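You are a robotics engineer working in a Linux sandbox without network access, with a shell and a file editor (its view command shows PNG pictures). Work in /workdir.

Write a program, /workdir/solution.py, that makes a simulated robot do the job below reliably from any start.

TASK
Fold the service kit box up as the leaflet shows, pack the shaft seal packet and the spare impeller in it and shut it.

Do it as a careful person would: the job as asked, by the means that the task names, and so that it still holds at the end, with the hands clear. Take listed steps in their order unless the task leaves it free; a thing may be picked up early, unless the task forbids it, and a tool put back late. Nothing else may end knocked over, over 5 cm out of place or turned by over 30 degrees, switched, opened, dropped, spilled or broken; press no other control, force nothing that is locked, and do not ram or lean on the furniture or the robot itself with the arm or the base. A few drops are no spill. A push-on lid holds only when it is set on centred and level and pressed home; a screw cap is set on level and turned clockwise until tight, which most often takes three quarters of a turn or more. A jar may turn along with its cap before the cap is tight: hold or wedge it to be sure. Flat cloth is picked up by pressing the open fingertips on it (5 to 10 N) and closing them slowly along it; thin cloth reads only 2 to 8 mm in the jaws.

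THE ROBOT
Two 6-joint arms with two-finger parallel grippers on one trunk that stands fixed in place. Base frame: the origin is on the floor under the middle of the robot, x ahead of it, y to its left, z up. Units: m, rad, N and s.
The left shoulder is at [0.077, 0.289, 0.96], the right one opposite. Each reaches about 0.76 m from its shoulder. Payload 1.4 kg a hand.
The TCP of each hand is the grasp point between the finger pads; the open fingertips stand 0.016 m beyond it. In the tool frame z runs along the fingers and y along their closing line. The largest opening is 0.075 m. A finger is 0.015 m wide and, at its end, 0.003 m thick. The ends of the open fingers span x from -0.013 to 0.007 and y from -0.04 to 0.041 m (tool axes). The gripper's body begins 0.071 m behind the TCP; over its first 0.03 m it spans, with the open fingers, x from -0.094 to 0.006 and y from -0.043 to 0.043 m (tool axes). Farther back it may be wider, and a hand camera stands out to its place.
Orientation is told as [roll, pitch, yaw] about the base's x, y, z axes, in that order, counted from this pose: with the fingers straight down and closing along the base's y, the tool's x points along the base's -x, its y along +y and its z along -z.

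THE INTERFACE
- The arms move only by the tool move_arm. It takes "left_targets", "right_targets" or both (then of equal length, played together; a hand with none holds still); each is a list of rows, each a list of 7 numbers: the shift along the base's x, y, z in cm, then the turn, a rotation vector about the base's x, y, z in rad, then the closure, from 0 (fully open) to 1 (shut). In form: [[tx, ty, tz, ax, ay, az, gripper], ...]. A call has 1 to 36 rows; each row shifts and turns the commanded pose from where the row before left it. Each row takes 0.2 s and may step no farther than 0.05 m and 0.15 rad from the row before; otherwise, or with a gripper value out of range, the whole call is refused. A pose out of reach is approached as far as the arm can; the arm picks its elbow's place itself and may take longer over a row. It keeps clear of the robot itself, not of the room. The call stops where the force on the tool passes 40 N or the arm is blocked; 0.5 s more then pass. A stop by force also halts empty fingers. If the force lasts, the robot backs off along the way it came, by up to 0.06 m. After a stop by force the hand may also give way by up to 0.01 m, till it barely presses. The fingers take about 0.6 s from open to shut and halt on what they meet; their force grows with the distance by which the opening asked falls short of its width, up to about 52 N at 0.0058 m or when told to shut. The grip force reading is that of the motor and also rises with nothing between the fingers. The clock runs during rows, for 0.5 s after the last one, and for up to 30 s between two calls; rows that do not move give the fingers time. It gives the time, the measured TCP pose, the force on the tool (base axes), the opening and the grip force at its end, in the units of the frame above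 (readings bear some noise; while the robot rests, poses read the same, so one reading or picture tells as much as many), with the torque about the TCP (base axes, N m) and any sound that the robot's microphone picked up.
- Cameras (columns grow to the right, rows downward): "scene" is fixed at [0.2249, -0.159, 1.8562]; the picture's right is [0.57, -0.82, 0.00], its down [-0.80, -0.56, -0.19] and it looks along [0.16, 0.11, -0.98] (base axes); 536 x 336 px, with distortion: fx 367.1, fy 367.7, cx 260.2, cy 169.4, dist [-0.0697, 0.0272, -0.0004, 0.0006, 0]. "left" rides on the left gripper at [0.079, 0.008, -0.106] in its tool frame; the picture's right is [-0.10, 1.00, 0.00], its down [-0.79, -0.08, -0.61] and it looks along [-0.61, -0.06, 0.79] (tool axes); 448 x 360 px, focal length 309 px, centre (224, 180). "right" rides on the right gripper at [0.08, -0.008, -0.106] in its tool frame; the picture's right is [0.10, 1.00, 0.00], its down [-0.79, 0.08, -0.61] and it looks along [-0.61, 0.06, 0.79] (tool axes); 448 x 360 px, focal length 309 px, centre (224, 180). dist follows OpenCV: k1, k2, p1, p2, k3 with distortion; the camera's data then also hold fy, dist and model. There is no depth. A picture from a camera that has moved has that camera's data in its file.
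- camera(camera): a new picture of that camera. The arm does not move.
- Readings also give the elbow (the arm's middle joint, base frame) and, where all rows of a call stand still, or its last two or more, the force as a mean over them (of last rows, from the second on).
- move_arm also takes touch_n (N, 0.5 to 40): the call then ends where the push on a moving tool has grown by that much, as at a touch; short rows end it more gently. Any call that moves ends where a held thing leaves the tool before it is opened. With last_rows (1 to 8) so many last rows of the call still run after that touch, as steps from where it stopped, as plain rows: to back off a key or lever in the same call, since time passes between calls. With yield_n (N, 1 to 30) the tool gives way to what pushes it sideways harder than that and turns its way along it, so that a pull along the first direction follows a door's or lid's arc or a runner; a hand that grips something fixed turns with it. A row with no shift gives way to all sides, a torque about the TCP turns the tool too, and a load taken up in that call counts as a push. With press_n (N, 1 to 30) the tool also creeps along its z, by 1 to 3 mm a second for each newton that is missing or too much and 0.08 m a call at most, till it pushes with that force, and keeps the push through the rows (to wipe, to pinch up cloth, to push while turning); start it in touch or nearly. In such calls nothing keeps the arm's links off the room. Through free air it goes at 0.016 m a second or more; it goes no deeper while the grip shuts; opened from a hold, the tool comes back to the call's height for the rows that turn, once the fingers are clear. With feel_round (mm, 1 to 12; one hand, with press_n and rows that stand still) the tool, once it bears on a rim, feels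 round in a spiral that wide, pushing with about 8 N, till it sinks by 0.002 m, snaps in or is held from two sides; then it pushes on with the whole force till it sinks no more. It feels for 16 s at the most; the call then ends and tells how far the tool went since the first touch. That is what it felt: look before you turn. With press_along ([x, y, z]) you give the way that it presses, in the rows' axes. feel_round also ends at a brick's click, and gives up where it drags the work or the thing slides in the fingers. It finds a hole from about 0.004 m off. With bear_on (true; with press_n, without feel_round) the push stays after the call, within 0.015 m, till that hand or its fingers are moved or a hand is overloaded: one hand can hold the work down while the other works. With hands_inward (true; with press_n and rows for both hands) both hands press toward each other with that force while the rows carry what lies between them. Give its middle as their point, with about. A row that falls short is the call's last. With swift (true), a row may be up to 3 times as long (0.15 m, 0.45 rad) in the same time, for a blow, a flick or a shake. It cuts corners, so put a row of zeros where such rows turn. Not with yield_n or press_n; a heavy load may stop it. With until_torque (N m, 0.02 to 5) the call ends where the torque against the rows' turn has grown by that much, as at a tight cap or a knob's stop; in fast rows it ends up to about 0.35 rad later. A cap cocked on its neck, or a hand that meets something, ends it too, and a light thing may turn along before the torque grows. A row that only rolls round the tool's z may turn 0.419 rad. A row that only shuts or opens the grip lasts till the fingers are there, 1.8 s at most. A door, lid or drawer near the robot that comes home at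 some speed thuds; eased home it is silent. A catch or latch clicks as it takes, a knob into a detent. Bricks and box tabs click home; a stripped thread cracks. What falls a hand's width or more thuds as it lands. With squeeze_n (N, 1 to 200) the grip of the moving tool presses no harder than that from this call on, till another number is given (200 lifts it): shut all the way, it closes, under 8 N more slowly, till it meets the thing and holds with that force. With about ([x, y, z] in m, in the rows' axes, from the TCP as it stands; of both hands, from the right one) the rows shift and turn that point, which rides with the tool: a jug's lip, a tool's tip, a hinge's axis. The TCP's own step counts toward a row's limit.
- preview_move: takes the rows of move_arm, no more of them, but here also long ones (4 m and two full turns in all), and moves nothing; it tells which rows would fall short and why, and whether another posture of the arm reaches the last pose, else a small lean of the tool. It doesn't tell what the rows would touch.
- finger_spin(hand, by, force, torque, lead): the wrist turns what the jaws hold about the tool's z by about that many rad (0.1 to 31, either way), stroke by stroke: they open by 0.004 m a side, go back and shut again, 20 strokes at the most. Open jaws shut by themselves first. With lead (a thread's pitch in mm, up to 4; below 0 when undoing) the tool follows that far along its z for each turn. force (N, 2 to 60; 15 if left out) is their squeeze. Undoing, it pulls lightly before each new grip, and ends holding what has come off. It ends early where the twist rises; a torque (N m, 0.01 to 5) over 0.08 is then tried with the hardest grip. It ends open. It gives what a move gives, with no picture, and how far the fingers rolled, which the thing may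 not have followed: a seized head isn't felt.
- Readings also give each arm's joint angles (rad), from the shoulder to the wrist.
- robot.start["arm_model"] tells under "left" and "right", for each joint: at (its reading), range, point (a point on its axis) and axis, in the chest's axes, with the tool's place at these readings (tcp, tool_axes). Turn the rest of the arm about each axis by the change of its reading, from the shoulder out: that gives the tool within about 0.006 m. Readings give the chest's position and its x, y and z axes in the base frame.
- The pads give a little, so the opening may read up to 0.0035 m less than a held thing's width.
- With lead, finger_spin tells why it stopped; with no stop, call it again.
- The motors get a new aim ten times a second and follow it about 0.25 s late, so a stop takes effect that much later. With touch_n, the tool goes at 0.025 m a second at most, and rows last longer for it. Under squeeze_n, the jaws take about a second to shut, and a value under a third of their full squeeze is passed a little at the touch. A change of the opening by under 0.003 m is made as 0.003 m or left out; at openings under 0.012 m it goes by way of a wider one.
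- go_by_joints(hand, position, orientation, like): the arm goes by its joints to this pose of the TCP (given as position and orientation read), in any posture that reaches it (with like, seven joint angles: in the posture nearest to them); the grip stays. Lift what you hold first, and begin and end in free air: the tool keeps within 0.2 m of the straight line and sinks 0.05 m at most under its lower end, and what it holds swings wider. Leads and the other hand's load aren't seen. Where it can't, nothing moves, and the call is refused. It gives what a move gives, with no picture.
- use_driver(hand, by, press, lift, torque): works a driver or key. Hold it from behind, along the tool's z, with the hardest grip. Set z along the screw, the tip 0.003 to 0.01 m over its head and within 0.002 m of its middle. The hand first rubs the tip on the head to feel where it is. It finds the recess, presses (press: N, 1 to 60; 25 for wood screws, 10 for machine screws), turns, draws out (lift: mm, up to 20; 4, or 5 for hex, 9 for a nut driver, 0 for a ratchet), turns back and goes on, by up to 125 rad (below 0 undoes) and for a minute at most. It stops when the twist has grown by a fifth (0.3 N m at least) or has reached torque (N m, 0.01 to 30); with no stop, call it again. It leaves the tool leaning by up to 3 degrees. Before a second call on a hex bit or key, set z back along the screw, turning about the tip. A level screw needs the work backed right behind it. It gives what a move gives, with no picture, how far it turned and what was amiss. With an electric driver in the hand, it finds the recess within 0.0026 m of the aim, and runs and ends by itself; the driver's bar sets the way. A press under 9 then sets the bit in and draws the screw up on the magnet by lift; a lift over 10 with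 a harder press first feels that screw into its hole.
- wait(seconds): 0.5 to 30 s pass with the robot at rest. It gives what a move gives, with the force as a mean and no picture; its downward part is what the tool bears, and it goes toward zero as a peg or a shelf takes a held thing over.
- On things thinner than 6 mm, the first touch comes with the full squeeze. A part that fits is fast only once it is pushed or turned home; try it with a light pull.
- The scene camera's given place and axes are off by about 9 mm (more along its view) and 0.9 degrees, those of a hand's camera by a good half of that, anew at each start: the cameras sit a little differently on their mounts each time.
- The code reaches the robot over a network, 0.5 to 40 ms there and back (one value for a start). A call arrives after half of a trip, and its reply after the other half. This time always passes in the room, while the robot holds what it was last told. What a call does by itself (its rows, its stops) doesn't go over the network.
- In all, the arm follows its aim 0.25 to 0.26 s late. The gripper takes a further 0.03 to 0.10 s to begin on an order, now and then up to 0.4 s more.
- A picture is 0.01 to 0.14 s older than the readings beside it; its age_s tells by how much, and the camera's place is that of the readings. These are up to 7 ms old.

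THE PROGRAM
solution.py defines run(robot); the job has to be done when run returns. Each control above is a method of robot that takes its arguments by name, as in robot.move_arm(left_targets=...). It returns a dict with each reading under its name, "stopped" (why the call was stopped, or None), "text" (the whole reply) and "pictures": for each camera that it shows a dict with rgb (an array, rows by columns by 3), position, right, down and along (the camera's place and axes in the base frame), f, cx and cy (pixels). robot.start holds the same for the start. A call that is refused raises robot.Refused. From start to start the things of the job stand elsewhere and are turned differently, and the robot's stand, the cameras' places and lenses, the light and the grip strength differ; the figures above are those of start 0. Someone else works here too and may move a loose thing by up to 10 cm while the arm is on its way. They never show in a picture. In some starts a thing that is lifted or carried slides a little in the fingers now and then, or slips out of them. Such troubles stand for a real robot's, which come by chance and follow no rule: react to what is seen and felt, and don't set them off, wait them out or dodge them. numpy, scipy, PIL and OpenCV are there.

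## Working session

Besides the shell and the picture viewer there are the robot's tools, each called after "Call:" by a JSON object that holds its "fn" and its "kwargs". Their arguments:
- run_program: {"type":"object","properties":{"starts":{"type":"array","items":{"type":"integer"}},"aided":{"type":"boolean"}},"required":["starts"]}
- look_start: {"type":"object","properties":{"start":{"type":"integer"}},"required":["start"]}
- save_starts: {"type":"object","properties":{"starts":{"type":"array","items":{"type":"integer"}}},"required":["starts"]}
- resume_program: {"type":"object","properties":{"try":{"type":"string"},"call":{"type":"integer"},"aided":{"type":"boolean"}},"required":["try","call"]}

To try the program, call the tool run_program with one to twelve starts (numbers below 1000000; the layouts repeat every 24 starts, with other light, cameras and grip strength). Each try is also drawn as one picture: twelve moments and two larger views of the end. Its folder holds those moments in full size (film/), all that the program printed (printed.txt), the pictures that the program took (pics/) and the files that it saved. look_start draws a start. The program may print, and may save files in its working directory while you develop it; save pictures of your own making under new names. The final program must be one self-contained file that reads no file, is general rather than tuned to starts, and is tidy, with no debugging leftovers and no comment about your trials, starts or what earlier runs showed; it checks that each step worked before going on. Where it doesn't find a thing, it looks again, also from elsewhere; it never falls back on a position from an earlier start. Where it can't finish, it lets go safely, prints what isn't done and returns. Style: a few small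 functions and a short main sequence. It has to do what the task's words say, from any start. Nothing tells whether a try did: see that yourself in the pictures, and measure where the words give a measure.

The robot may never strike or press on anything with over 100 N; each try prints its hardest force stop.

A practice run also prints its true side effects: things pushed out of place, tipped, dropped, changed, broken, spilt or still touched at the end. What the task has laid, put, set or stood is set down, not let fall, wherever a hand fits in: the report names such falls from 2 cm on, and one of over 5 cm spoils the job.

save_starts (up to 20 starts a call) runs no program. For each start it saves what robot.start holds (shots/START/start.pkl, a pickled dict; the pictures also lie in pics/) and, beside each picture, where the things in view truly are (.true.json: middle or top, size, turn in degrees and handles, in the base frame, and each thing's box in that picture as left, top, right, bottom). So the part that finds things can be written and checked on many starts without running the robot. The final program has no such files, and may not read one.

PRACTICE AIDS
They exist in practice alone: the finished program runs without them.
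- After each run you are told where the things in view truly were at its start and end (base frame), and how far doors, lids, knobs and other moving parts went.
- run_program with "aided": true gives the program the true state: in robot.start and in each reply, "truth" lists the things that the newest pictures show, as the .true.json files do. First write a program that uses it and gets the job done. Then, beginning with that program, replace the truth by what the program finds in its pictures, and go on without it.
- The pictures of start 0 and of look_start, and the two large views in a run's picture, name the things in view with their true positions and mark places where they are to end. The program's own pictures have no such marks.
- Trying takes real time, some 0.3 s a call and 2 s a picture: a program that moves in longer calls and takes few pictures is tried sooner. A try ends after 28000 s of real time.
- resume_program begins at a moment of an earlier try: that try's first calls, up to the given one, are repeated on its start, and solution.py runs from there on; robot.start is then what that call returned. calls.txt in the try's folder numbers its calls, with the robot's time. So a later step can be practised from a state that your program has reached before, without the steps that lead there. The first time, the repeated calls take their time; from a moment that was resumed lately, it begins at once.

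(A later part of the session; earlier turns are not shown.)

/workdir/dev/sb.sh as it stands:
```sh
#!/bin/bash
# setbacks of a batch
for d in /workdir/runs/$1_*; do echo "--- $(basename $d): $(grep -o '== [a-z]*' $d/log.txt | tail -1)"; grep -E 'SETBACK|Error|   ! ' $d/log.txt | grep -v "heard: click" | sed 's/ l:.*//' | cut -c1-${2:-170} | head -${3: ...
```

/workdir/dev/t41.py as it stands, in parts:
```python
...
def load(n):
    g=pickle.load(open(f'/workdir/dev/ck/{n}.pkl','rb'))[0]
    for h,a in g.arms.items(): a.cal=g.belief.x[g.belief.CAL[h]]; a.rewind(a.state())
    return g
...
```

Call:
{"fn": "run_program", "kwargs": {"starts": [1201,1211,1212,1213,1214,1215,1216,1217], "aided": true}}

```text
start 1201: the program ran to its end; ended at 1244 s after 636 calls; force stops 0; side effects: none; picture: runs/127_start1201/film.png
truly, at the start (base frame, m): service kit box middle [0.421, 0.169, 0.741], turned 25.0 degrees; shaft seal packet middle [0.524, -0.183, 0.749], turned -166.0 degrees; service kit box inside top [0.42, 0.171, 0.743], turned 25.0 degrees; spare impeller middle [0.451, -0.123, 0.748], turned 144.0 degrees; service kit box left side middle [0.319, 0.121, 0.741], turned to -0.0 degrees (shut 90.0, open 0.0); service kit box left back ear middle [0.275, 0.214, 0.741], turned to 0.0 degrees (shut 90.0, open 0.0); service kit box back wall middle [0.377, 0.263, 0.741], turned to -0.0 degrees (shut 90.0, open 0.0); service kit box left front ear middle [0.363, 0.028, 0.741], turned to -0.0 degrees (shut 90.0, open 0.0); service kit box left lid wing middle [0.241, 0.31, 0.741], turned to 0.0 degrees (shut 90.0, open 0.0); service kit box front wall middle [0.465, 0.076, 0.741], turned to -0.0 degrees (shut 90.0, open 0.0);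 service kit box lid middle [0.335, 0.351, 0.741], turned to 0.0 degrees (shut 90.0, open 0.0); service kit box wall top middle [0.478, 0.049, 0.741], turned to -0.0 degrees (shut 90.0, open 0.0); service kit box right side middle [0.523, 0.218, 0.741], turned to -0.0 degrees (shut 90.0, open 0.0); service kit box inner wall middle [0.491, 0.023, 0.741], turned to -0.0 degrees (shut 90.0, open 0.0); service kit box right back ear middle [0.479, 0.311, 0.741], turned to 0.0 degrees (shut 90.0, open 0.0); service kit box right lid wing middle [0.426, 0.398, 0.741], turned to 0.0 degrees (shut 90.0, open 0.0)
truly, at the end (base frame, m): service kit box middle [0.43, 0.045, 0.741], turned 7.0 degrees; shaft seal packet middle [0.462, 0.05, 0.752], turned -171.0 degrees; service kit box inside top [0.429, 0.047, 0.743], turned 7.0 degrees; spare impeller middle [0.39, 0.039, 0.751], turned 128.0 degrees; service kit box wall top middle [0.438, -0.028, 0.795], turned to 85.4 degrees (shut 90.0, open 0.0); service kit box front wall middle [0.439, -0.031, 0.768], turned to 89.5 degrees (shut 90.0, open 0.0); service kit box inner wall middle [0.438, -0.024, 0.769], turned to 93.8 degrees (shut 90.0, open 0.0); service kit box left back ear middle [0.364, 0.111, 0.768], turned to 89.5 degrees (shut 90.0, open 0.0); service kit box lid flap middle [0.437, -0.02, 0.771], turned to 86.8 degrees (shut 90.0, open 0.0); leaflet middle [0.614, 0.429, 0.873], turned -37.0 degrees; service kit box back wall middle [0.42, 0.122, 0.768], turned to 87.7 degrees (shut 90.0, open 0.0); service kit box right front ear middle [0.495, -0.021, 0.768], turned to 89.6 degrees (shut 90.0, open 0.0); service kit box left side middle [0.344, 0.035, 0.768], turned to 89.8 degrees (shut 90.0, open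 0.0); service kit box left lid wing middle [0.349, 0.039, 0.773], turned to 93.7 degrees (shut 90.0, open 0.0); service kit box right back ear middle [0.478, 0.125, 0.768], turned to 89.5 degrees (shut 90.0, open 0.0); service kit box lid middle [0.429, 0.052, 0.794], turned to 93.0 degrees (shut 90.0, open 0.0)
truly, parts that move: service kit box left side turns from 90 (shut) to 0 (open) degrees: -0 at the start, -0 to 149.3 on the way, 89.8 at the end; service kit box left back ear turns from 90 (shut) to 0 (open) degrees: 0 at the start, -38.3 to 147 on the way, 89.5 at the end; service kit box back wall turns from 90 (shut) to 0 (open) degrees: -0 at the start, -2.3 to 90.5 on the way, 87.7 at the end; service kit box left front ear turns from 90 (shut) to 0 (open) degrees: -0 at the start, -38.3 to 148.2 on the way, 89.6 at the end; service kit box left lid wing turns from 90 (shut) to 0 (open) degrees: 0 at the start, 0 to 161.5 on the way, 93.7 at the end; service kit box front wall turns from 90 (shut) to 0 (open) degrees: -0 at the start, -0 to 90.5 on the way, 89.5 at the end; service kit box lid turns from 90 (shut) to 0 (open) degrees: 0 at the start, -0.7 to 93 on the way, 93 at the end; service kit box wall top turns from 90 (shut) to 0 (open) degrees: -0 at the start, -0.1 to 98.4 on the way, 85.4 at the end

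start 1211: the program ran to its end; ended at 1699 s after 866 calls; force stops 0; side effects: none; picture: runs/127_start1211/film.png
truly, at the start (base frame, m): service kit box middle [0.321, 0.095, 0.741], turned 35.0 degrees; shaft seal packet middle [0.615, -0.089, 0.749], turned -44.0 degrees; service kit box inside top [0.32, 0.096, 0.743], turned 35.0 degrees; spare impeller middle [0.589, -0.188, 0.748], turned -150.0 degrees; service kit box back wall middle [0.262, 0.179, 0.741], turned to -0.0 degrees (shut 90.0, open 0.0); service kit box right side middle [0.414, 0.16, 0.741], turned to -0.0 degrees (shut 90.0, open 0.0); service kit box right back ear middle [0.354, 0.244, 0.741], turned to 0.0 degrees (shut 90.0, open 0.0); service kit box left side middle [0.229, 0.029, 0.741], turned to -0.0 degrees (shut 90.0, open 0.0); service kit box front wall middle [0.381, 0.01, 0.741], turned to -0.0 degrees (shut 90.0, open 0.0); service kit box left back ear middle [0.17, 0.113, 0.741], turned to 0.0 degrees (shut 90.0, open 0.0); service kit box lid middle [0.205, 0.259, 0.741], turned to 0.0 degrees (shut 90.0, open 0.0); service kit box right front ear middle [0.472, 0.076, 0.741], turned to -0.0 degrees (shut 90.0, open 0.0); service kit box wall top middle [0.398, -0.014, 0.741], turned to -0.0 degrees (shut 90.0, open 0.0); service kit box right lid wing middle [0.287, 0.321, 0.741], turned to 0.0 degrees (shut 90.0, open 0.0); service kit box left front ear middle [0.288, -0.054, 0.741], turned to -0.0 degrees (shut 90.0, open 0.0); service kit box inner wall middle [0.415, -0.038, 0.741], turned to -0.0 degrees (shut 90.0, open 0.0)
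truly, at the end (base frame, m): service kit box middle [0.399, -0.016, 0.741], turned 22.0 degrees; shaft seal packet middle [0.426, -0.002, 0.752], turned 22.0 degrees; service kit box inside top [0.399, -0.014, 0.743], turned 22.0 degrees; spare impeller middle [0.361, -0.027, 0.751], turned -136.0 degrees; service kit box wall top middle [0.426, -0.084, 0.795], turned to 83.9 degrees (shut 90.0, open 0.0); service kit box front wall middle [0.428, -0.087, 0.768], turned to 89.5 degrees (shut 90.0, open 0.0); service kit box lid flap middle [0.423, -0.076, 0.774], turned to 87.9 degrees (shut 90.0, open 0.0); service kit box inner wall middle [0.425, -0.081, 0.769], turned to 95.3 degrees (shut 90.0, open 0.0); service kit box left side middle [0.319, -0.048, 0.768], turned to 90.3 degrees (shut 90.0, open 0.0); service kit box right front ear middle [0.48, -0.063, 0.768], turned to 89.6 degrees (shut 90.0, open 0.0); service kit box lid middle [0.397, -0.009, 0.795], turned to 91.7 degrees (shut 90.0, open 0.0); leaflet middle [0.625, 0.297, 0.873], turned -49.0 degrees; service kit box left back ear middle [0.319, 0.031, 0.768], turned to 89.5 degrees (shut 90.0, open 0.0); service kit box right back ear middle [0.425, 0.074, 0.768], turned to 89.5 degrees (shut 90.0, open 0.0); service kit box right lid wing middle [0.473, 0.017, 0.775], turned to 93.7 degrees (shut 90.0, open 0.0); service kit box right side middle [0.48, 0.016, 0.768], turned to 89.6 degrees (shut 90.0, open 0.0)
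truly, parts that move: service kit box back wall turns from 90 (shut) to 0 (open) degrees: -0 at the start, -1.5 to 90.5 on the way, 87.6 at the end; service kit box right side turns from 90 (shut) to 0 (open) degrees: -0 at the start, -0 to 148.4 on the way, 89.6 at the end; service kit box right back ear turns from 90 (shut) to 0 (open) degrees: 0 at the start, -34.4 to 146.8 on the way, 89.5 at the end; service kit box left side turns from 90 (shut) to 0 (open) degrees: -0 at the start, -0 to 148.3 on the way, 90.3 at the end; service kit box front wall turns from 90 (shut) to 0 (open) degrees: -0 at the start, -0.1 to 90.5 on the way, 89.5 at the end; service kit box left back ear turns from 90 (shut) to 0 (open) degrees: 0 at the start, -33.8 to 147.3 on the way, 89.5 at the end; service kit box lid turns from 90 (shut) to 0 (open) degrees: 0 at the start, -0.6 to 92.2 on the way, 91.7 at the end; service kit box right front ear turns from 90 (shut) to 0 (open) degrees: -0 at the start, -34.5 to 147.7 on the way, 89.6 at the end

start 1212: the program ran to its end; ended at 1129 s after 567 calls; force stops 0; side effects: none; picture: runs/127_start1212/film.png
truly, at the start (base frame, m): service kit box middle [0.395, 0.1, 0.741], turned 51.0 degrees; shaft seal packet middle [0.613, -0.101, 0.749], turned 170.0 degrees; service kit box inside top [0.393, 0.101, 0.743], turned 51.0 degrees; spare impeller middle [0.574, -0.24, 0.748], turned 100.0 degrees; service kit box back wall middle [0.315, 0.165, 0.741], turned to -0.0 degrees (shut 90.0, open 0.0); service kit box left back ear middle [0.244, 0.077, 0.741], turned to 0.0 degrees (shut 90.0, open 0.0); service kit box left side middle [0.323, 0.012, 0.741], turned to -0.0 degrees (shut 90.0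, open 0.0); service kit box lid middle [0.239, 0.227, 0.741], turned to 0.0 degrees (shut 90.0, open 0.0); service kit box left lid wing middle [0.172, 0.15, 0.741], turned to 0.0 degrees (shut 90.0, open 0.0); service kit box right back ear middle [0.386, 0.253, 0.741], turned to 0.0 degrees (shut 90.0, open 0.0); service kit box right side middle [0.466, 0.188, 0.741], turned to -0.0 degrees (shut 90.0, open 0.0); service kit box right lid wing middle [0.301, 0.309, 0.741], turned to 0.0 degrees (shut 90.0, open 0.0); service kit box front wall middle [0.475, 0.035, 0.741], turned to -0.0 degrees (shut 90.0, open 0.0); service kit box left front ear middle [0.403, -0.052, 0.741], turned to -0.0 degrees (shut 90.0, open 0.0); service kit box wall top middle [0.498, 0.016, 0.741], turned to -0.0 degrees (shut 90.0, open 0.0); service kit box lid flap middle [0.166, 0.286, 0.741], turned to 0.0 degrees (shut 90.0, open 0.0)
truly, at the end (base frame, m): service kit box middle [0.426, 0.046, 0.741], turned 7.0 degrees; shaft seal packet middle [0.458, 0.054, 0.752], turned -174.0 degrees; service kit box inside top [0.426, 0.048, 0.743], turned 7.0 degrees; spare impeller middle [0.388, 0.04, 0.751], turned 99.0 degrees; service kit box wall top middle [0.435, -0.027, 0.795], turned to 86.8 degrees (shut 90.0, open 0.0); service kit box left back ear middle [0.36, 0.112, 0.768], turned to 89.5 degrees (shut 90.0, open 0.0); service kit box front wall middle [0.435, -0.03, 0.768], turned to 89.5 degrees (shut 90.0, open 0.0); service kit box inner wall middle [0.434, -0.023, 0.769], turned to 92.4 degrees (shut 90.0, open 0.0); service kit box lid flap middle [0.434, -0.019, 0.774], turned to 87.9 degrees (shut 90.0, open 0.0); leaflet middle [0.631, 0.403, 0.873], turned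 -39.0 degrees; service kit box right front ear middle [0.492, -0.02, 0.768], turned to 89.6 degrees (shut 90.0, open 0.0); service kit box right back ear middle [0.474, 0.126, 0.768], turned to 89.5 degrees (shut 90.0, open 0.0); service kit box left side middle [0.34, 0.036, 0.768], turned to 90.4 degrees (shut 90.0, open 0.0); service kit box lid middle [0.425, 0.053, 0.795], turned to 91.8 degrees (shut 90.0, open 0.0)
truly, parts that move: service kit box back wall turns from 90 (shut) to 0 (open) degrees: -0 at the start, -2.7 to 90.5 on the way, 87.6 at the end; service kit box left back ear turns from 90 (shut) to 0 (open) degrees: 0 at the start, -50 to 148.2 on the way, 89.5 at the end; service kit box left side turns from 90 (shut) to 0 (open) degrees: -0 at the start, -0 to 152.4 on the way, 90.4 at the end; service kit box lid turns from 90 (shut) to 0 (open) degrees: 0 at the start, -0.7 to 92.2 on the way, 91.8 at the end; service kit box left lid wing turns from 90 (shut) to 0 (open) degrees: 0 at the start, 0 to 164.3 on the way, 95.1 at the end; service kit box right back ear turns from 90 (shut) to 0 (open) degrees: 0 at the start, -34.9 to 147.4 on the way, 89.5 at the end; service kit box right side turns from 90 (shut) to 0 (open) degrees: -0 at the start, -0 to 148.6 on the way, 89.5 at the end; service kit box right lid wing turns from 90 (shut) to 0 (open) degrees: 0 at the start, 0 to 171.1 on the way, 98.3 at the end

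start 1213: the program ran to its end; ended at 1093 s after 556 calls; force stops 0; side effects: none; picture: runs/127_start1213/film.png
truly, at the start (base frame, m): service kit box middle [0.437, 0.047, 0.741], turned 68.0 degrees; shaft seal packet middle [0.704, -0.027, 0.749], turned 18.0 degrees; service kit box inside top [0.435, 0.048, 0.743], turned 68.0 degrees; spare impeller middle [0.544, -0.149, 0.748], turned -125.0 degrees; service kit box right back ear middle [0.385, 0.191, 0.741], turned to 0.0 degrees (shut 90.0, open 0.0); service kit box back wall middle [0.341, 0.087, 0.741], turned to -0.0 degrees (shut 90.0, open 0.0); service kit box right lid wing middle [0.287, 0.22, 0.741], turned to 0.0 degrees (shut 90.0, open 0.0); service kit box lid middle [0.251, 0.124, 0.741], turned to 0.0 degrees (shut 90.0, open 0.0); service kit box left side middle [0.394, -0.057, 0.741], turned to -0.0 degrees (shut 90.0, open 0.0); service kit box right side middle [0.48, 0.152, 0.741], turned to -0.0 degrees (shut 90.0, open 0.0); service kit box left front ear middle [0.489, -0.096, 0.741], turned to -0.0 degrees (shut 90.0, open 0.0); service kit box left back ear middle [0.299, -0.018, 0.741], turned to 0.0 degrees (shut 90.0, open 0.0); service kit box lid flap middle [0.164, 0.159, 0.741], turned to 0.0 degrees (shut 90.0, open 0.0); service kit box left lid wing middle [0.209, 0.031, 0.741], turned to 0.0 degrees (shut 90.0, open 0.0); service kit box right front ear middle [0.575, 0.113, 0.741], turned to -0.0 degrees (shut 90.0, open 0.0); service kit box front wall middle [0.532, 0.008, 0.741], turned to -0.0 degrees (shut 90.0, open 0.0)
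truly, at the end (base frame, m): service kit box middle [0.423, -0.001, 0.741], turned 2.0 degrees; shaft seal packet middle [0.451, 0.003, 0.752], turned 4.0 degrees; service kit box inside top [0.423, 0.001, 0.743], turned 2.0 degrees; spare impeller middle [0.385, 0.001, 0.751], turned -140.0 degrees; leaflet middle [0.483, 0.451, 0.873], turned -26.0 degrees; service kit box wall top middle [0.425, -0.074, 0.795], turned to 81.4 degrees (shut 90.0, open 0.0); service kit box front wall middle [0.425, -0.078, 0.768], turned to 89.5 degrees (shut 90.0, open 0.0); service kit box inner wall middle [0.425, -0.071, 0.769], turned to 97.7 degrees (shut 90.0, open 0.0); service kit box lid flap middle [0.425, -0.066, 0.774], turned to 87.8 degrees (shut 90.0, open 0.0); service kit box right front ear middle [0.482, -0.073, 0.768], turned to 89.6 degrees (shut 90.0, open 0.0); service kit box left side middle [0.337, -0.003, 0.768], turned to 90.2 degrees (shut 90.0, open 0.0); service kit box lid middle [0.423, 0.006, 0.795], turned to 91.9 degrees (shut 90.0, open 0.0); service kit box left back ear middle [0.364, 0.071, 0.768], turned to 89.5 degrees (shut 90.0, open 0.0); service kit box right lid wing middle [0.502, 0.005, 0.775], turned to 97.4 degrees (shut 90.0, open 0.0); service kit box right side middle [0.51, 0.001, 0.768], turned to 89.5 degrees (shut 90.0, open 0.0)
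truly, parts that move: service kit box right back ear turns from 90 (shut) to 0 (open) degrees: 0 at the start, -70 to 145.9 on the way, 89.5 at the end; service kit box back wall turns from 90 (shut) to 0 (open) degrees: -0 at the start, -1.1 to 90.5 on the way, 87.6 at the end; service kit box right lid wing turns from 90 (shut) to 0 (open) degrees: 0 at the start, 0 to 168.9 on the way, 97.4 at the end; service kit box lid turns from 90 (shut) to 0 (open) degrees: 0 at the start, -0.7 to 92.2 on the way, 91.9 at the end; service kit box left side turns from 90 (shut) to 0 (open) degrees: -0 at the start, -0.1 to 159.1 on the way, 90.2 at the end; service kit box right side turns from 90 (shut) to 0 (open) degrees: -0 at the start, -0 to 158.4 on the way, 89.5 at the end; service kit box left front ear turns from 90 (shut) to 0 (open) degrees: -0 at the start, -72.3 to 147.6 on the way, 89.6 at the end; service kit box left back ear turns from 90 (shut) to 0 (open) degrees: 0 at the start, -72.3 to 148.1 on the way, 89.5 at the end

start 1214: the program ran to its end; ended at 1118 s after 556 calls; force stops 1, the hardest at 40 N; side effects: none; picture: runs/127_start1214/film.png
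truly, at the start (base frame, m): service kit box middle [0.329, 0.16, 0.741], turned 53.0 degrees; shaft seal packet middle [0.714, 0.013, 0.749], turned -110.0 degrees; service kit box inside top [0.328, 0.161, 0.743], turned 53.0 degrees; spare impeller middle [0.527, -0.103, 0.748], turned 18.0 degrees; service kit box right side middle [0.398, 0.25, 0.741], turned to -0.0 degrees (shut 90.0, open 0.0); service kit box back wall middle [0.247, 0.223, 0.741], turned to -0.0 degrees (shut 90.0, open 0.0); service kit box right back ear middle [0.316, 0.312, 0.741], turned to 0.0 degrees (shut 90.0, open 0.0); service kit box front wall middle [0.411, 0.097, 0.741], turned to -0.0 degrees (shut 90.0, open 0.0); service kit box right front ear middle [0.479, 0.187, 0.741], turned to -0.0 degrees (shut 90.0, open 0.0); service kit box left side middle [0.26, 0.07, 0.741], turned to -0.0 degrees (shut 90.0, open 0.0); service kit box left back ear middle [0.179, 0.132, 0.741], turned to 0.0 degrees (shut 90.0, open 0.0); service kit box wall top middle [0.435, 0.079, 0.741], turned to -0.0 degrees (shut 90.0, open 0.0); service kit box lid middle [0.169, 0.282, 0.741], turned to 0.0 degrees (shut 90.0, open 0.0); service kit box right lid wing middle [0.229, 0.365, 0.741], turned to 0.0 degrees (shut 90.0, open 0.0); service kit box inner wall middle [0.458, 0.061, 0.741], turned to -0.0 degrees (shut 90.0, open 0.0); service kit box left front ear middle [0.342, 0.008, 0.741], turned to -0.0 degrees (shut 90.0, open 0.0)
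truly, at the end (base frame, m): service kit box middle [0.414, 0.053, 0.741], turned 9.0 degrees; shaft seal packet middle [0.447, 0.059, 0.752], turned -170.0 degrees; service kit box inside top [0.413, 0.054, 0.743], turned 9.0 degrees; spare impeller middle [0.377, 0.048, 0.751], turned 2.0 degrees; service kit box wall top middle [0.425, -0.02, 0.795], turned to 87.6 degrees (shut 90.0, open 0.0); service kit box front wall middle [0.425, -0.023, 0.768], turned to 89.5 degrees (shut 90.0, open 0.0); service kit box left back ear middle [0.346, 0.117, 0.768], turned to 89.5 degrees (shut 90.0, open 0.0); service kit box inner wall middle [0.424, -0.016, 0.769], turned to 91.6 degrees (shut 90.0, open 0.0); service kit box lid flap middle [0.424, -0.012, 0.773], turned to 87.6 degrees (shut 90.0, open 0.0); service kit box right front ear middle [0.482, -0.011, 0.768], turned to 89.6 degrees (shut 90.0, open 0.0); service kit box left side middle [0.328, 0.039, 0.768], turned to 90.2 degrees (shut 90.0, open 0.0); leaflet middle [0.621, 0.453, 0.873], turned -39.0 degrees; service kit box right back ear middle [0.459, 0.134, 0.768], turned to 89.5 degrees (shut 90.0, open 0.0); service kit box lid middle [0.413, 0.06, 0.795], turned to 92.1 degrees (shut 90.0, open 0.0)
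truly, parts that move: service kit box right side turns from 90 (shut) to 0 (open) degrees: -0 at the start, -0 to 155.3 on the way, 89.5 at the end; service kit box back wall turns from 90 (shut) to 0 (open) degrees: -0 at the start, -2.1 to 90.5 on the way, 87.6 at the end; service kit box right back ear turns from 90 (shut) to 0 (open) degrees: 0 at the start, -59.2 to 147.4 on the way, 89.5 at the end; service kit box front wall turns from 90 (shut) to 0 (open) degrees: -0 at the start, -0 to 90.5 on the way, 89.5 at the end; service kit box right front ear turns from 90 (shut) to 0 (open) degrees: -0 at the start, -59.3 to 147.6 on the way, 89.6 at the end; service kit box left side turns from 90 (shut) to 0 (open) degrees: -0 at the start, -0 to 148.3 on the way, 90.2 at the end; service kit box left back ear turns from 90 (shut) to 0 (open) degrees: 0 at the start, -33.9 to 148.2 on the way, 89.5 at the end; service kit box wall top turns from 90 (shut) to 0 (open) degrees: -0 at the start, -0 to 98.4 on the way, 87.6 at the end

start 1215: the program ran to its end; ended at 1214 s after 620 calls; force stops 0; side effects: none; picture: runs/127_start1215/film.png
truly, at the start (base frame, m): service kit box middle [0.514, 0.137, 0.741], turned 20.0 degrees; shaft seal packet middle [0.575, -0.131, 0.749], turned -72.0 degrees; service kit box inside top [0.514, 0.139, 0.743], turned 20.0 degrees; spare impeller middle [0.392, -0.103, 0.748], turned -92.0 degrees; service kit box left back ear middle [0.373, 0.195, 0.741], turned to 0.0 degrees (shut 90.0, open 0.0); service kit box left lid wing middle [0.348, 0.295, 0.741], turned to 0.0 degrees (shut 90.0, open 0.0); service kit box left side middle [0.408, 0.099, 0.741], turned to -0.0 degrees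 (shut 90.0, open 0.0); service kit box back wall middle [0.479, 0.235, 0.741], turned to -0.0 degrees (shut 90.0, open 0.0); service kit box lid middle [0.445, 0.327, 0.741], turned to 0.0 degrees (shut 90.0, open 0.0); service kit box lid flap middle [0.413, 0.414, 0.741], turned to 0.0 degrees (shut 90.0, open 0.0); service kit box left front ear middle [0.443, 0.002, 0.741], turned to -0.0 degrees (shut 90.0, open 0.0); service kit box right lid wing middle [0.54, 0.365, 0.741], turned to 0.0 degrees (shut 90.0, open 0.0); service kit box right back ear middle [0.585, 0.272, 0.741], turned to 0.0 degrees (shut 90.0, open 0.0); service kit box front wall middle [0.549, 0.04, 0.741], turned to -0.0 degrees (shut 90.0, open 0.0); service kit box right side middle [0.62, 0.176, 0.741], turned to -0.0 degrees (shut 90.0, open 0.0); service kit box wall top middle [0.56, 0.012, 0.741], turned to -0.0 degrees (shut 90.0, open 0.0)
truly, at the end (base frame, m): service kit box middle [0.425, 0.048, 0.741], turned 6.0 degrees; shaft seal packet middle [0.456, 0.053, 0.752], turned -176.0 degrees; service kit box inside top [0.425, 0.05, 0.743], turned 6.0 degrees; spare impeller middle [0.391, 0.043, 0.751], turned -140.0 degrees; service kit box wall top middle [0.433, -0.025, 0.795], turned to 86.9 degrees (shut 90.0, open 0.0); service kit box front wall middle [0.433, -0.028, 0.768], turned to 89.5 degrees (shut 90.0, open 0.0); service kit box inner wall middle [0.432, -0.021, 0.769], turned to 92.3 degrees (shut 90.0, open 0.0); service kit box lid flap middle [0.432, -0.017, 0.775], turned to 88.1 degrees (shut 90.0, open 0.0); service kit box left back ear middle [0.36, 0.115, 0.768], turned to 89.5 degrees (shut 90.0, open 0.0); service kit box back wall middle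 [0.417, 0.125, 0.768], turned to 87.6 degrees (shut 90.0, open 0.0); service kit box right front ear middle [0.49, -0.019, 0.768], turned to 89.6 degrees (shut 90.0, open 0.0); service kit box left side middle [0.339, 0.039, 0.768], turned to 90.1 degrees (shut 90.0, open 0.0); service kit box left lid wing middle [0.344, 0.043, 0.775], turned to 93.9 degrees (shut 90.0, open 0.0); service kit box right back ear middle [0.474, 0.127, 0.768], turned to 89.5 degrees (shut 90.0, open 0.0); service kit box lid middle [0.424, 0.055, 0.796], turned to 91.6 degrees (shut 90.0, open 0.0)
truly, parts that move: service kit box left back ear turns from 90 (shut) to 0 (open) degrees: 0 at the start, -62.1 to 147.1 on the way, 89.5 at the end; service kit box left lid wing turns from 90 (shut) to 0 (open) degrees: 0 at the start, 0 to 163.2 on the way, 93.9 at the end; service kit box left side turns from 90 (shut) to 0 (open) degrees: -0 at the start, -0.1 to 156 on the way, 90.1 at the end; service kit box back wall turns from 90 (shut) to 0 (open) degrees: -0 at the start, -1.1 to 90.5 on the way, 87.6 at the end; service kit box lid turns from 90 (shut) to 0 (open) degrees: 0 at the start, -0.6 to 92.2 on the way, 91.6 at the end; service kit box lid flap turns from 90 (shut) to 0 (open) degrees: 0 at the start, 0 to 130.9 on the way, 88.1 at the end; service kit box left front ear turns from 90 (shut) to 0 (open) degrees: -0 at the start, -62.2 to 148.6 on the way, 89.6 at the end; service kit box right lid wing turns from 90 (shut) to 0 (open) degrees: 0 at the start, 0 to 165.9 on the way, 96 at the end

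start 1216: the program ran to its end; ended at 1835 s after 973 calls; force stops 5, the hardest at 40 N; side effects: none; picture: runs/127_start1216/film.png
truly, at the start (base frame, m): service kit box middle [0.329, 0.127, 0.741], turned 33.0 degrees; shaft seal packet middle [0.572, 0.052, 0.749], turned 43.0 degrees; service kit box inside top [0.328, 0.128, 0.743], turned 33.0 degrees; spare impeller middle [0.616, -0.152, 0.748], turned 163.0 degrees; service kit box back wall middle [0.272, 0.213, 0.741], turned to -0.0 degrees (shut 90.0, open 0.0); service kit box right back ear middle [0.367, 0.275, 0.741], turned to 0.0 degrees (shut 90.0, open 0.0); service kit box lid middle [0.218, 0.295, 0.741], turned to 0.0 degrees (shut 90.0, open 0.0); service kit box right side middle [0.423, 0.189, 0.741], turned to -0.0 degrees (shut 90.0, open 0.0); service kit box right lid wing middle [0.302, 0.354, 0.741], turned to 0.0 degrees (shut 90.0, open 0.0); service kit box left back ear middle [0.178, 0.15, 0.741], turned to 0.0 degrees (shut 90.0, open 0.0); service kit box left lid wing middle [0.131, 0.241, 0.741], turned to 0.0 degrees (shut 90.0, open 0.0); service kit box left side middle [0.235, 0.065, 0.741], turned to -0.0 degrees (shut 90.0, open 0.0); service kit box lid flap middle [0.167, 0.373, 0.741], turned to 0.0 degrees (shut 90.0, open 0.0); service kit box front wall middle [0.386, 0.041, 0.741], turned to -0.0 degrees (shut 90.0, open 0.0); service kit box right front ear middle [0.48, 0.104, 0.741], turned to -0.0 degrees (shut 90.0, open 0.0); leaflet middle [0.509, 0.473, 0.873], turned -46.0 degrees
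truly, at the end (base frame, m): shaft seal packet middle [0.455, 0.028, 0.752], turned 2.0 degrees; leaflet middle [0.509, 0.473, 0.873], turned -46.0 degrees; service kit box wall top middle [0.421, -0.053, 0.795], turned to 85.9 degrees (shut 90.0, open 0.0); service kit box lid flap middle [0.42, -0.043, 0.797], turned to 92.9 degrees (shut 90.0, open 0.0); service kit box front wall middle [0.421, -0.056, 0.768], turned to 89.5 degrees (shut 90.0, open 0.0); service kit box left side middle [0.333, 0.019, 0.768], turned to 90.6 degrees (shut 90.0, open 0.0); service kit box lid middle [0.419, 0.03, 0.807], turned to 83.2 degrees (shut 90.0, open 0.0); service kit box right lid wing middle [0.497, 0.025, 0.788], turned to 103.0 degrees (shut 90.0, open 0.0); service kit box back wall middle [0.418, 0.099, 0.768], turned to 86.8 degrees (shut 90.0, open 0.0); service kit box right side middle [0.506, 0.022, 0.768], turned to 89.5 degrees (shut 90.0, open 0.0)
truly, parts that move: service kit box back wall turns from 90 (shut) to 0 (open) degrees: -0 at the start, -5 to 90.5 on the way, 86.8 at the end; service kit box right back ear turns from 90 (shut) to 0 (open) degrees: 0 at the start, -69.9 to 147.4 on the way, 89.4 at the end; service kit box lid turns from 90 (shut) to 0 (open) degrees: 0 at the start, -0.6 to 93.4 on the way, 83.2 at the end; service kit box right side turns from 90 (shut) to 0 (open) degrees: -0 at the start, -0 to 158.4 on the way, 89.5 at the end; service kit box right lid wing turns from 90 (shut) to 0 (open) degrees: 0 at the start, 0 to 172 on the way, 103 at the end; service kit box left back ear turns from 90 (shut) to 0 (open) degrees: 0 at the start, -28.6 to 148 on the way, 89.5 at the end; service kit box left lid wing turns from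 90 (shut) to 0 (open) degrees: 0 at the start, 0 to 166.6 on the way, 95.8 at the end; service kit box left side turns from 90 (shut) to 0 (open) degrees: -0 at the start, -0 to 147.2 on the way, 90.6 at the end

start 1217: the program ran to its end; ended at 1233 s after 640 calls; force stops 0; side effects: none; picture: runs/127_start1217/film.png
truly, at the start (base frame, m): service kit box middle [0.378, 0.138, 0.741], turned 26.0 degrees; shaft seal packet middle [0.525, -0.039, 0.749], turned 15.0 degrees; service kit box inside top [0.377, 0.14, 0.743], turned 26.0 degrees; spare impeller middle [0.582, -0.122, 0.748], turned -133.0 degrees; service kit box back wall middle [0.333, 0.231, 0.741], turned to -0.0 degrees (shut 90.0, open 0.0); service kit box left side middle [0.275, 0.089, 0.741], turned to -0.0 degrees (shut 90.0, open 0.0); service kit box left back ear middle [0.231, 0.182, 0.741], turned to 0.0 degrees (shut 90.0, open 0.0); service kit box right side middle [0.48, 0.187, 0.741], turned to -0.0 degrees (shut 90.0, open 0.0); service kit box right back ear middle [0.435, 0.279, 0.741], turned to 0.0 degrees (shut 90.0, open 0.0); service kit box front wall middle [0.422, 0.045, 0.741], turned to -0.0 degrees (shut 90.0, open 0.0); service kit box lid middle [0.291, 0.32, 0.741], turned to 0.0 degrees (shut 90.0, open 0.0); service kit box wall top middle [0.435, 0.018, 0.741], turned to -0.0 degrees (shut 90.0, open 0.0); service kit box left front ear middle [0.32, -0.003, 0.741], turned to -0.0 degrees (shut 90.0, open 0.0); service kit box right front ear middle [0.524, 0.094, 0.741], turned to -0.0 degrees (shut 90.0, open 0.0); service kit box left lid wing middle [0.197, 0.278, 0.741], turned to 0.0 degrees (shut 90.0, open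 0.0); service kit box right lid wing middle [0.381, 0.367, 0.741], turned to 0.0 degrees (shut 90.0, open 0.0)
truly, at the end (base frame, m): service kit box middle [0.428, 0.053, 0.741], turned 9.0 degrees; shaft seal packet middle [0.459, 0.061, 0.752], turned 11.0 degrees; service kit box inside top [0.428, 0.055, 0.743], turned 9.0 degrees; spare impeller middle [0.393, 0.05, 0.751], turned -148.0 degrees; service kit box wall top middle [0.44, -0.02, 0.795], turned to 87.4 degrees (shut 90.0, open 0.0); service kit box left back ear middle [0.36, 0.116, 0.768], turned to 89.5 degrees (shut 90.0, open 0.0); service kit box front wall middle [0.44, -0.023, 0.768], turned to 89.5 degrees (shut 90.0, open 0.0); service kit box inner wall middle [0.439, -0.016, 0.769], turned to 91.8 degrees (shut 90.0, open 0.0); service kit box lid flap middle [0.438, -0.011, 0.773], turned to 87.7 degrees (shut 90.0, open 0.0); service kit box left side middle [0.343, 0.039, 0.768], turned to 90.0 degrees (shut 90.0, open 0.0); service kit box right front ear middle [0.496, -0.01, 0.768], turned to 89.6 degrees (shut 90.0, open 0.0); service kit box right back ear middle [0.473, 0.135, 0.768], turned to 89.5 degrees (shut 90.0, open 0.0); service kit box lid middle [0.427, 0.06, 0.795], turned to 92.0 degrees (shut 90.0, open 0.0)
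truly, parts that move: service kit box back wall turns from 90 (shut) to 0 (open) degrees: -0 at the start, -2.8 to 90.5 on the way, 87.6 at the end; service kit box left side turns from 90 (shut) to 0 (open) degrees: -0 at the start, -0 to 149.5 on the way, 90 at the end; service kit box left back ear turns from 90 (shut) to 0 (open) degrees: 0 at the start, -39.1 to 148.3 on the way, 89.5 at the end; service kit box right side turns from 90 (shut) to 0 (open) degrees: -0 at the start, -0 to 156.7 on the way, 89.6 at the end; service kit box right back ear turns from 90 (shut) to 0 (open) degrees: 0 at the start, -64.1 to 147.1 on the way, 89.5 at the end; service kit box front wall turns from 90 (shut) to 0 (open) degrees: -0 at the start, -0.1 to 90.5 on the way, 89.5 at the end; service kit box lid turns from 90 (shut) to 0 (open) degrees: 0 at the start, -0.5 to 92.7 on the way, 92 at the end; service kit box wall top turns from 90 (shut) to 0 (open) degrees: -0 at the start, -0.1 to 98.4 on the way, 87.4 at the end
```

```bash
cd /workdir; sh dev/sb.sh 127 150 26; python - <<'EOF'
import json
d=json.load(open(sorted(__import__('glob').glob('/workdir/shots/11/pics/*scene*.true.json'))[0]))
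t=d if isinstance(d,list) else d['things']
print([x for x in t if x['name']=='leaflet'])
EOF
```

```text
--- 127_start1201: == shut
443 SETBACK the wing- does not stay folded
--- 127_start1211: == shut
   ! 95 ['right hand out of reach, approached as far as the arm can: row 8 (row 8: the arm would meet the other arm; short by 0.004 m and 0.0 rad)']
95 SETBACK a move fell short
   ! 114 ['right hand out of reach, approached as far as the arm can: row 9 (row 9: the arm would meet the other arm; short by 0.006 m and 0.0 rad)']
114 SETBACK a move fell short
   ! 134 ['right hand out of reach, approached as far as the arm can: row 5 (row 5: the arm would meet the other arm; short by 0.006 m and 0.0 rad)']
134 SETBACK a move fell short
169 SETBACK the side- does not stay folded
202 SETBACK the side- does not stay folded
234 SETBACK the side- does not stay folded
266 SETBACK the side- does not stay folded
   ! 588 ['stopped in row 21 (right hand): the arm was blocked (hand on something outside); the commanded pose is now the measured one']
588 SETBACK a move was cut short: stopped in row 21 (right hand): the arm was blocked (hand on something outside); the commanded pose is now the measu
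651 SETBACK the wing- does not stay folded
--- 127_start1212: == shut
36 SETBACK a finger came down on the packet
   ! 268 ['stopped in row 1 (right hand): the held thing left the tool; the commanded pose is now the measured one']
--- 127_start1213: == shut
   ! 304 ["right hand out of reach, approached as far as the arm can: row 5 (row 5: the arm would meet the robot's body; short by 0.006 m and 0.0 rad)
--- 127_start1214: == shut
   ! 266 ['stopped in row 7 (right hand): the held thing left the tool; the commanded pose is now the measured one']
--- 127_start1215: == shut
   ! 301 ['stopped in row 3 (right hand): the held thing left the tool; the commanded pose is now the measured one']
--- 127_start1216: == shut
   ! 58 ['stopped in row 11 (right hand): the force on the tool passed its limit at 40 N (the readings are from after the stop); the commanded pose is
58 SETBACK a move was cut short: stopped in row 11 (right hand): the force on the tool passed its limit at 40 N (the readings are from after the stop)
   ! 61 ['stopped in row 4 (right hand): the force on the tool passed its limit at 40 N (the readings are from after the stop); the commanded pose is 
151 SETBACK the side- does not stay folded
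184 SETBACK the side- does not stay folded
224 SETBACK the side- does not stay folded
   ! 228 ["left hand out of reach, approached as far as the arm can: row 14 (row 14: the arm would meet the robot's body; short by 0.018 m and 0.105 r
   ! 237 ["left hand out of reach, approached as far as the arm can: row 2 (row 2: the arm would meet the robot's body; short by 0.003 m and 0.0 rad)"
237 SETBACK a move fell short
272 SETBACK the side- does not stay folded
312 SETBACK the side- does not stay folded
330 SETBACK a flap could not be lifted
   ! 501 ['stopped in row 1 (right hand): the force on the tool passed its limit at 40 N (the readings are from after the stop); the commanded pose is
   ! 539 ['stopped in row 4 (right hand): the held thing left the tool; the commanded pose is now the measured one']
   ! 546 ['stopped in row 8 (right hand): the force on the tool passed its limit at 40 N (the readings are from after the stop); the commanded pose is
612 SETBACK a flap could not be lifted
   ! 616 ["left hand out of reach, approached as far as the arm can: row 7 (row 7: the arm would meet the robot's body; short by 0.007 m and 0.035 rad
616 SETBACK a move fell short
   ! 620 ["left hand out of reach, approached as far as the arm can: row 6 (row 6: the arm would meet the robot's body; short by 0.003 m and 0.017 rad
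620 SETBACK a move fell short
   ! 624 ["left hand out of reach, approached as far as the arm can: row 9 (row 9: the arm would meet the robot's body; short by 0.018 m and 0.105 rad
720 SETBACK the wing- does not stay folded
   ! 916 ['stopped in row 10 (right hand): the force on the tool passed its limit at 40 N (the readings are from after the stop); the commanded pose i
916 SETBACK a move was cut short: stopped in row 10 (right hand): the force on the tool passed its limit at 40 N (the readings are from after the stop
--- 127_start1217: == shut
449 SETBACK the wing- does not stay folded
[]
```

```bash
cd /workdir; sed -n '/== surv/,/== sm/p' runs/127_start1211/log.txt | sed 's/| est.*//; s/ w[0-9.]* g[0-9]*//; s/swept//' | cut -c1-135 | grep -v "^see\|^look\|^carry\|^again\|^coarse\|^peer" | sed -n '8,75p'
```

```text
54 == room box[321  95 741] 35 t0 
bring sides [301.8  97.6  36.3] [409.4  22.   64.7]
drag 2.829654690857343 [  60.  105.    3.  -60. -160.    3.] 96.26367799862004
62 dragged [ 5.2 -4.4  0.1  0.6  2.6 -6.3] box[395  41 741] 53 t0
bring sides [374.   44.1  53.3] [409.4  22.   64.7]
drag 2.8237786402471614 [  60.  160.    3.  -60. -105.    3.] 104.14313083132683
search 0.0 0.7 0.6
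78 dragged [ 2.9  1.9  0.3 -8.4 -8.5 -3.5] box[422  25 741] 62 t0
share 1.87 right (0, 0, 0, -28) hold [40.  20.   4.2] [-1.8  1.  -9.8] [-8.5  4.9  2.1]
86 hold l:41,21,-1 P-0,-1,-18
search 0.54 0.8 0.8
94 at edge r:-98,-12,3 P1,0,-3
   ! 95 ['right hand out of reach, approached as far as the arm can: row 8 (row 8: the arm would meet the other arm; short by 0.004 m a
95 SETBACK a move fell short l:31,24,-1 P-4,-1,-18
measure side- 0
share 2.04 right (0, 0, 0, -28) hold [40.  20.   4.2] [-1.8  1.  -9.8] [-8.5  4.9  2.1]
105 hold l:42,20,-1 P-0,-1,-19
search 0.55 0.66 0.3
113 at edge r:-98,-13,2 P1,0,-1
   ! 114 ['right hand out of reach, approached as far as the arm can: row 9 (row 9: the arm would meet the other arm; short by 0.006 m 
114 SETBACK a move fell short l:35,25,-1 P-4,-1,-18
measure side- 0
share 2.03 right (20, 0, 0, -28) hold [40.  40.   4.2] [-1.8  1.  -9.8] [-8.5  4.9  2.1]
124 hold l:41,40,-0 P0,-1,-18
search 0.0 0.78 1.2
127 at edge r:-140,18,-6 P6,0,-2
128 lifted 9 -60 r:-55,5,52 P-0,0,-1
129 at edge r:-140,16,-6 P5,0,-0 s-=1
130 lifted 3 -51 r:-57,3,41 P1,-0,1 s-=12
131 at edge r:-138,18,-4 P5,0,-3
132 lifted 24 -35 r:-81,13,43 P3,-1,0 s-=100
133 at edge r:-107,11,-0 P2,0,-1 s-=61
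   ! 134 ['right hand out of reach, approached as far as the arm can: row 5 (row 5: the arm would meet the other arm; short by 0.006 m 
134 SETBACK a move fell short l:27,26,0 P-4,-1,-17 s-=82
measure side- 50
share 2.32 right (0, 0, -12, -28) hold [40.  40.   5.4] [-4.1  0.  -9.1] [-9.1  0.   4.1]
144 hold l:40,42,0 P1,-1,-17 s-=50
147 released r:-151,-0,3 P-0,0,-1
148  [-137.2    0.     4.2] [0. 0. 0.] r:-135,-1,5 P0,0,-1
149  [-134.2    0.    13.3] [0.1 0.  0.2] r:-134,1,11 P0,0,0
150  [-129.6    0.    21.8] [0.1 0.  0.2] r:-129,-0,22 P0,0,-1
151  [-123.8    0.    30.7] [0.  0.  0.1] r:-123,-0,30 P0,0,-0
152  [-116.7    0.    38.2] [-0.1 -0.1  0.4] r:-115,1,36 P0,-0,1 s-=52
153  [-108.2    0.    41.3] [-1.   0.1 -0.1] r:-98,-1,45 P0,0,-1 s-=50
154  [-98.5   0.   43. ] [-1.8  0.  -0.1] r:-90,1,43 P-0,-0,1
155  [-90.3   0.   43.1] [-2.9  0.1 -0.3] r:-79,-2,45 P-0,-0,1
156  [-83.1   0.   43.1] [-3.   0.2 -0. ] r:-79,-1,41 P-0,0,-0
157  [-75.7   0.   42.7] [-3.   0.2  0.5] r:-76,0,39 P0,-0,1
158  [-68.2   0.   41.1] [-2.8  0.1  1.1] r:-70,1,36 P-0,-0,1
159  [-60.9   0.   38.2] [-2.6  0.1  1.5] r:-63,1,34 P-0,-0,1
160  [-54.4   0.   33.6] [-2.2  0.1  2. ] r:-57,-1,29 P0,0,-1
161  [-54.4   0.   33.6] [-2.   0.1  2.3] r:-55,0,29 P0,-0,0
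162  [-54.4   0.   33.6] [-1.8  0.1  2.4] r:-53,-0,30 P0,0,0
162 held r:-53,-0,30 P0,0,0
165 held r:-57,-8,-2 P-1,-0,2
measure side- 57
169 SETBACK the side- does not stay folded l:269,321,192 P1,-0,-4
measure side- 51
share 2.2 right (20, 0, -12, -28) hold [40.  60.   4.2] [-2.   0.5 -9.8] [-9.4  2.5  2.1]
176 hold l:42,60,1 P-0,-1,-18
179 released r:-152,21,2 P-0,-0,0
180  [-137.2   20.     4.2] [0. 0. 0.] r:-136,21,4 P-0,-0,0
181  [-134.2   20.    13.3] [0.1 0.  0.2] r:-134,20,11 P0,0,-1
182  [-129.6   20.    21.8] [0.1 0.  0.2] r:-128,19,21 P0,0,0
183  [-123.8   20.    30.7] [0.  0.  0.1] r:-122,20,30 P0,-0,1
184  [-116.7   20.    38.2] [ 0.  -0.   0.2] r:-117,20,37 P0,0,-0 s-=52
185  [-108.2   20.    41.3] [-1.   0.1 -0.4] r:-98,19,46 P0,0,-1 s-=50
186  [-98.5  20.   43. ] [-1.7  0.1 -0.2] r:-91,20,41 P0,-0,1
```

```bash
cd /workdir; for s in 1211 1216; do echo $s; sed -n '1,/== sm/p' runs/127_start$s/log.txt | grep  "^look\|^search\|== surv\|at edge\|dragged\|SETB" | cut -c1-150 | sed 's/look //' | head -44 | awk '{printf "%s | ", $0} END{print ""}'; done; cat dev/t42.py
```

```text
1211
left 0.94 [ 5.9 -8.9 -0.6] | left 0.97 [-14.3   7.3   0.4] | left 0.89 [ 0.3 -1.2 -0.7] | left 0.85 [4.3 1.7 0.2] | left 0.93 [-0.1 -1.8  0.8] | right 0.79 [1.7 1.7 0.4] | right 0.47 [0.3 0.8 0.1] | right 0.75 [-0.9  0.2 -0.3] | right 0.59 [-0.3  0.  -0.1] | right 0.67 [0.6 0.6 0.1] | 31 == surv box[321  95 741] 35 t0 | est[301.8  97.6 743.1  36.3]  | left 0.88 [-1.4  0.1 -0.1] | right 0.56 [-1.   1.6 -0.1] | 62 dragged [ 5.2 -4.4  0.1  0.6  2.6 -6.3] box[395  41 741] 53 t0 | left 0.97 [-1.9 -1.5 -1.2] | right 0.5 [-1.6 -1.9 -0.3] | left 0.93 [ 0.3  0.2 -0.1] | right 0.0 [0. 0. 0.] | search 0.0 0.7 0.6 | right 0.7 [-0.3  3.8  1.9] | 78 dragged [ 2.9  1.9  0.3 -8.4 -8.5 -3.5] box[422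  25 741] 62 t0 | left 0.97 [-8.6  6.4 -2.4] | right 0.5 [-0.9  0.5  0. ] | left 0.88 [ 0.2 -0.6 -0.1] | right 0.0 [0. 0. 0.] | right 0.0 [0. 0. 0.] | search 0.54 0.8 0.8 | right 0.8 [7.4 6.3 1.1] | 94 at edge r:-98,-12,3 P1,0,-3 w74.5 g0 | 95 SETBACK a move fell short l:31,24,-1 P-4,-1,-18 w74.8 g0 | left 0.75 [ 0.4 -2.9 -0.2] | right 0.0 [0. 0. 0.] | right 0.0 [0. 0. 0.] | search 0.55 0.66 0.3 | right 0.66 [ 7.3  3.  -0.2] | 113 at edge r:-98,-13,2 P1,0,-1 w74.5 g0 | 114 SETBACK a move fell short l:35,25,-1 P-4,-1,-18 w74.9 g0 | left 0.72 [-1.  -0.8  0.1] | search 0.0 0.78 1.2 | right 0.78 [-7.1 15.6  0.9] | 127 at edge r:-140,18,-6 P6,0,-2 w75.0 g2 | 129 at edge r:-140,16,-6 P5,0,-0 w75.0 g3 s-=1 | 131 at edge r:-138,18,-4 P5,0,-3 w75.0 g2 | 133 at edge r:-107,11,-0 P2,0,-1 w74.6 g1 s-=61 | 
1216
left 0.85 [ 23.7 -11.5   0.3] | left 0.95 [ 1.  -1.6  0.9] | left 0.95 [-1.3  1.  -0.1] | left 0.94 [ 3.9  1.1 -0.3] | left 0.95 [-0.1  0.9 -0.2] | search 0.57 0.72 2.7 | right 0.72 [-24.5  28.5  -0. ] | right 0.7 [ -6.9 -10.4  -1.5] | right 0.54 [ 1.3 -5.2 -0.8] | right 0.61 [-0.2 -1.   0.1] | right 0.8 [ 0.9 -3.8 -0.2] | 31 == surv box[329 127 741] 33 t0 | est[316.  132.6 741.4  31.7]  | search 0.0 0.87 1.9 | left 0.87 [ 20.2 -16.9  -1.8] | right 0.0 [0. 0. 0.] | search 0.0 0.95 1.6 | right 0.95 [-15.7  12.8   2.9] | 57 dragged [ 0.3  7.6 -0.2 -6.1  5.9  2.6] box[365  93 742] 44 t0 | 58 SETBACK a move was cut short: stopped in row 11 (right hand): the force on the tool passed its limit at 40 N (the readings are from after the stop) | search 0.0 0.8 1.9 | left 0.8 [ 15.4 -17.1  -3.9] | search 0.0 0.94 1.7 | right 0.94 [-15.2  15.1   2.7] | 73 dragged [  3.9   4.5  -0.2 -12.3   3.4  -1. ] box[400  73 742] 54 t0 | search 0.0 0.87 2.0 | left 0.87 [  3.5 -11.1  -7.3] | search 0.0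 0.85 1.6 | right 0.85 [-6.5 19.9  2.4] | search 0.0 0.94 1.6 | left 0.94 [  8.8 -19.6  -2.2] | search 0.0 0.87 1.8 | right 0.87 [-14.4  18.8   2.6] | 86 dragged [ 6.4  1.3  0.2 -9.  -2.4  0.2] box[404  70 742] 57 t0 | search 0.0 0.93 1.8 | left 0.93 [  8.3 -14.7  -5.4] | search 0.0 0.95 1.7 | right 0.95 [-9.9 19.3  2.3] | left 0.64 [-1.1 -6.6 -1.9] | search 0.41 0.8 0.9 | left 0.8 [10.1 -9.4 -0.4] | right 0.49 [3.1 4.2 2.4] | right 0.52 [0.1 0.4 0. ] | search 0.55 0.57 0.3 | right 0.57 [-7.8  3.3 -0.3] | 
import sys,pickle,numpy as np,cv2
run=sys.argv[1]; ns=list(map(int,sys.argv[2:]))
P=pickle.load(open(f'/workdir/runs/{run}/pics.pkl','rb'))
ims=[]
for p in P:
    if p['n'] in ns:
        im=cv2.resize(p['pic']['rgb'][...,::-1].copy(),(448,360)); cv2.putText(im,f"{p['n']} {p['cam']}",(5,20),0,0.7,(0,0,255),2); ims.append(im)
while len(ims)%3: ims.append(ims[0]*0)
cv2.imwrite('/workdir/dev/out/m.png',np.vstack([np.hstack(ims[i:i+3]) for i in range(0,len(ims),3)]))
print([p['n'] for p in P if min(ns)-10<p['n']<max(ns)+10])
```

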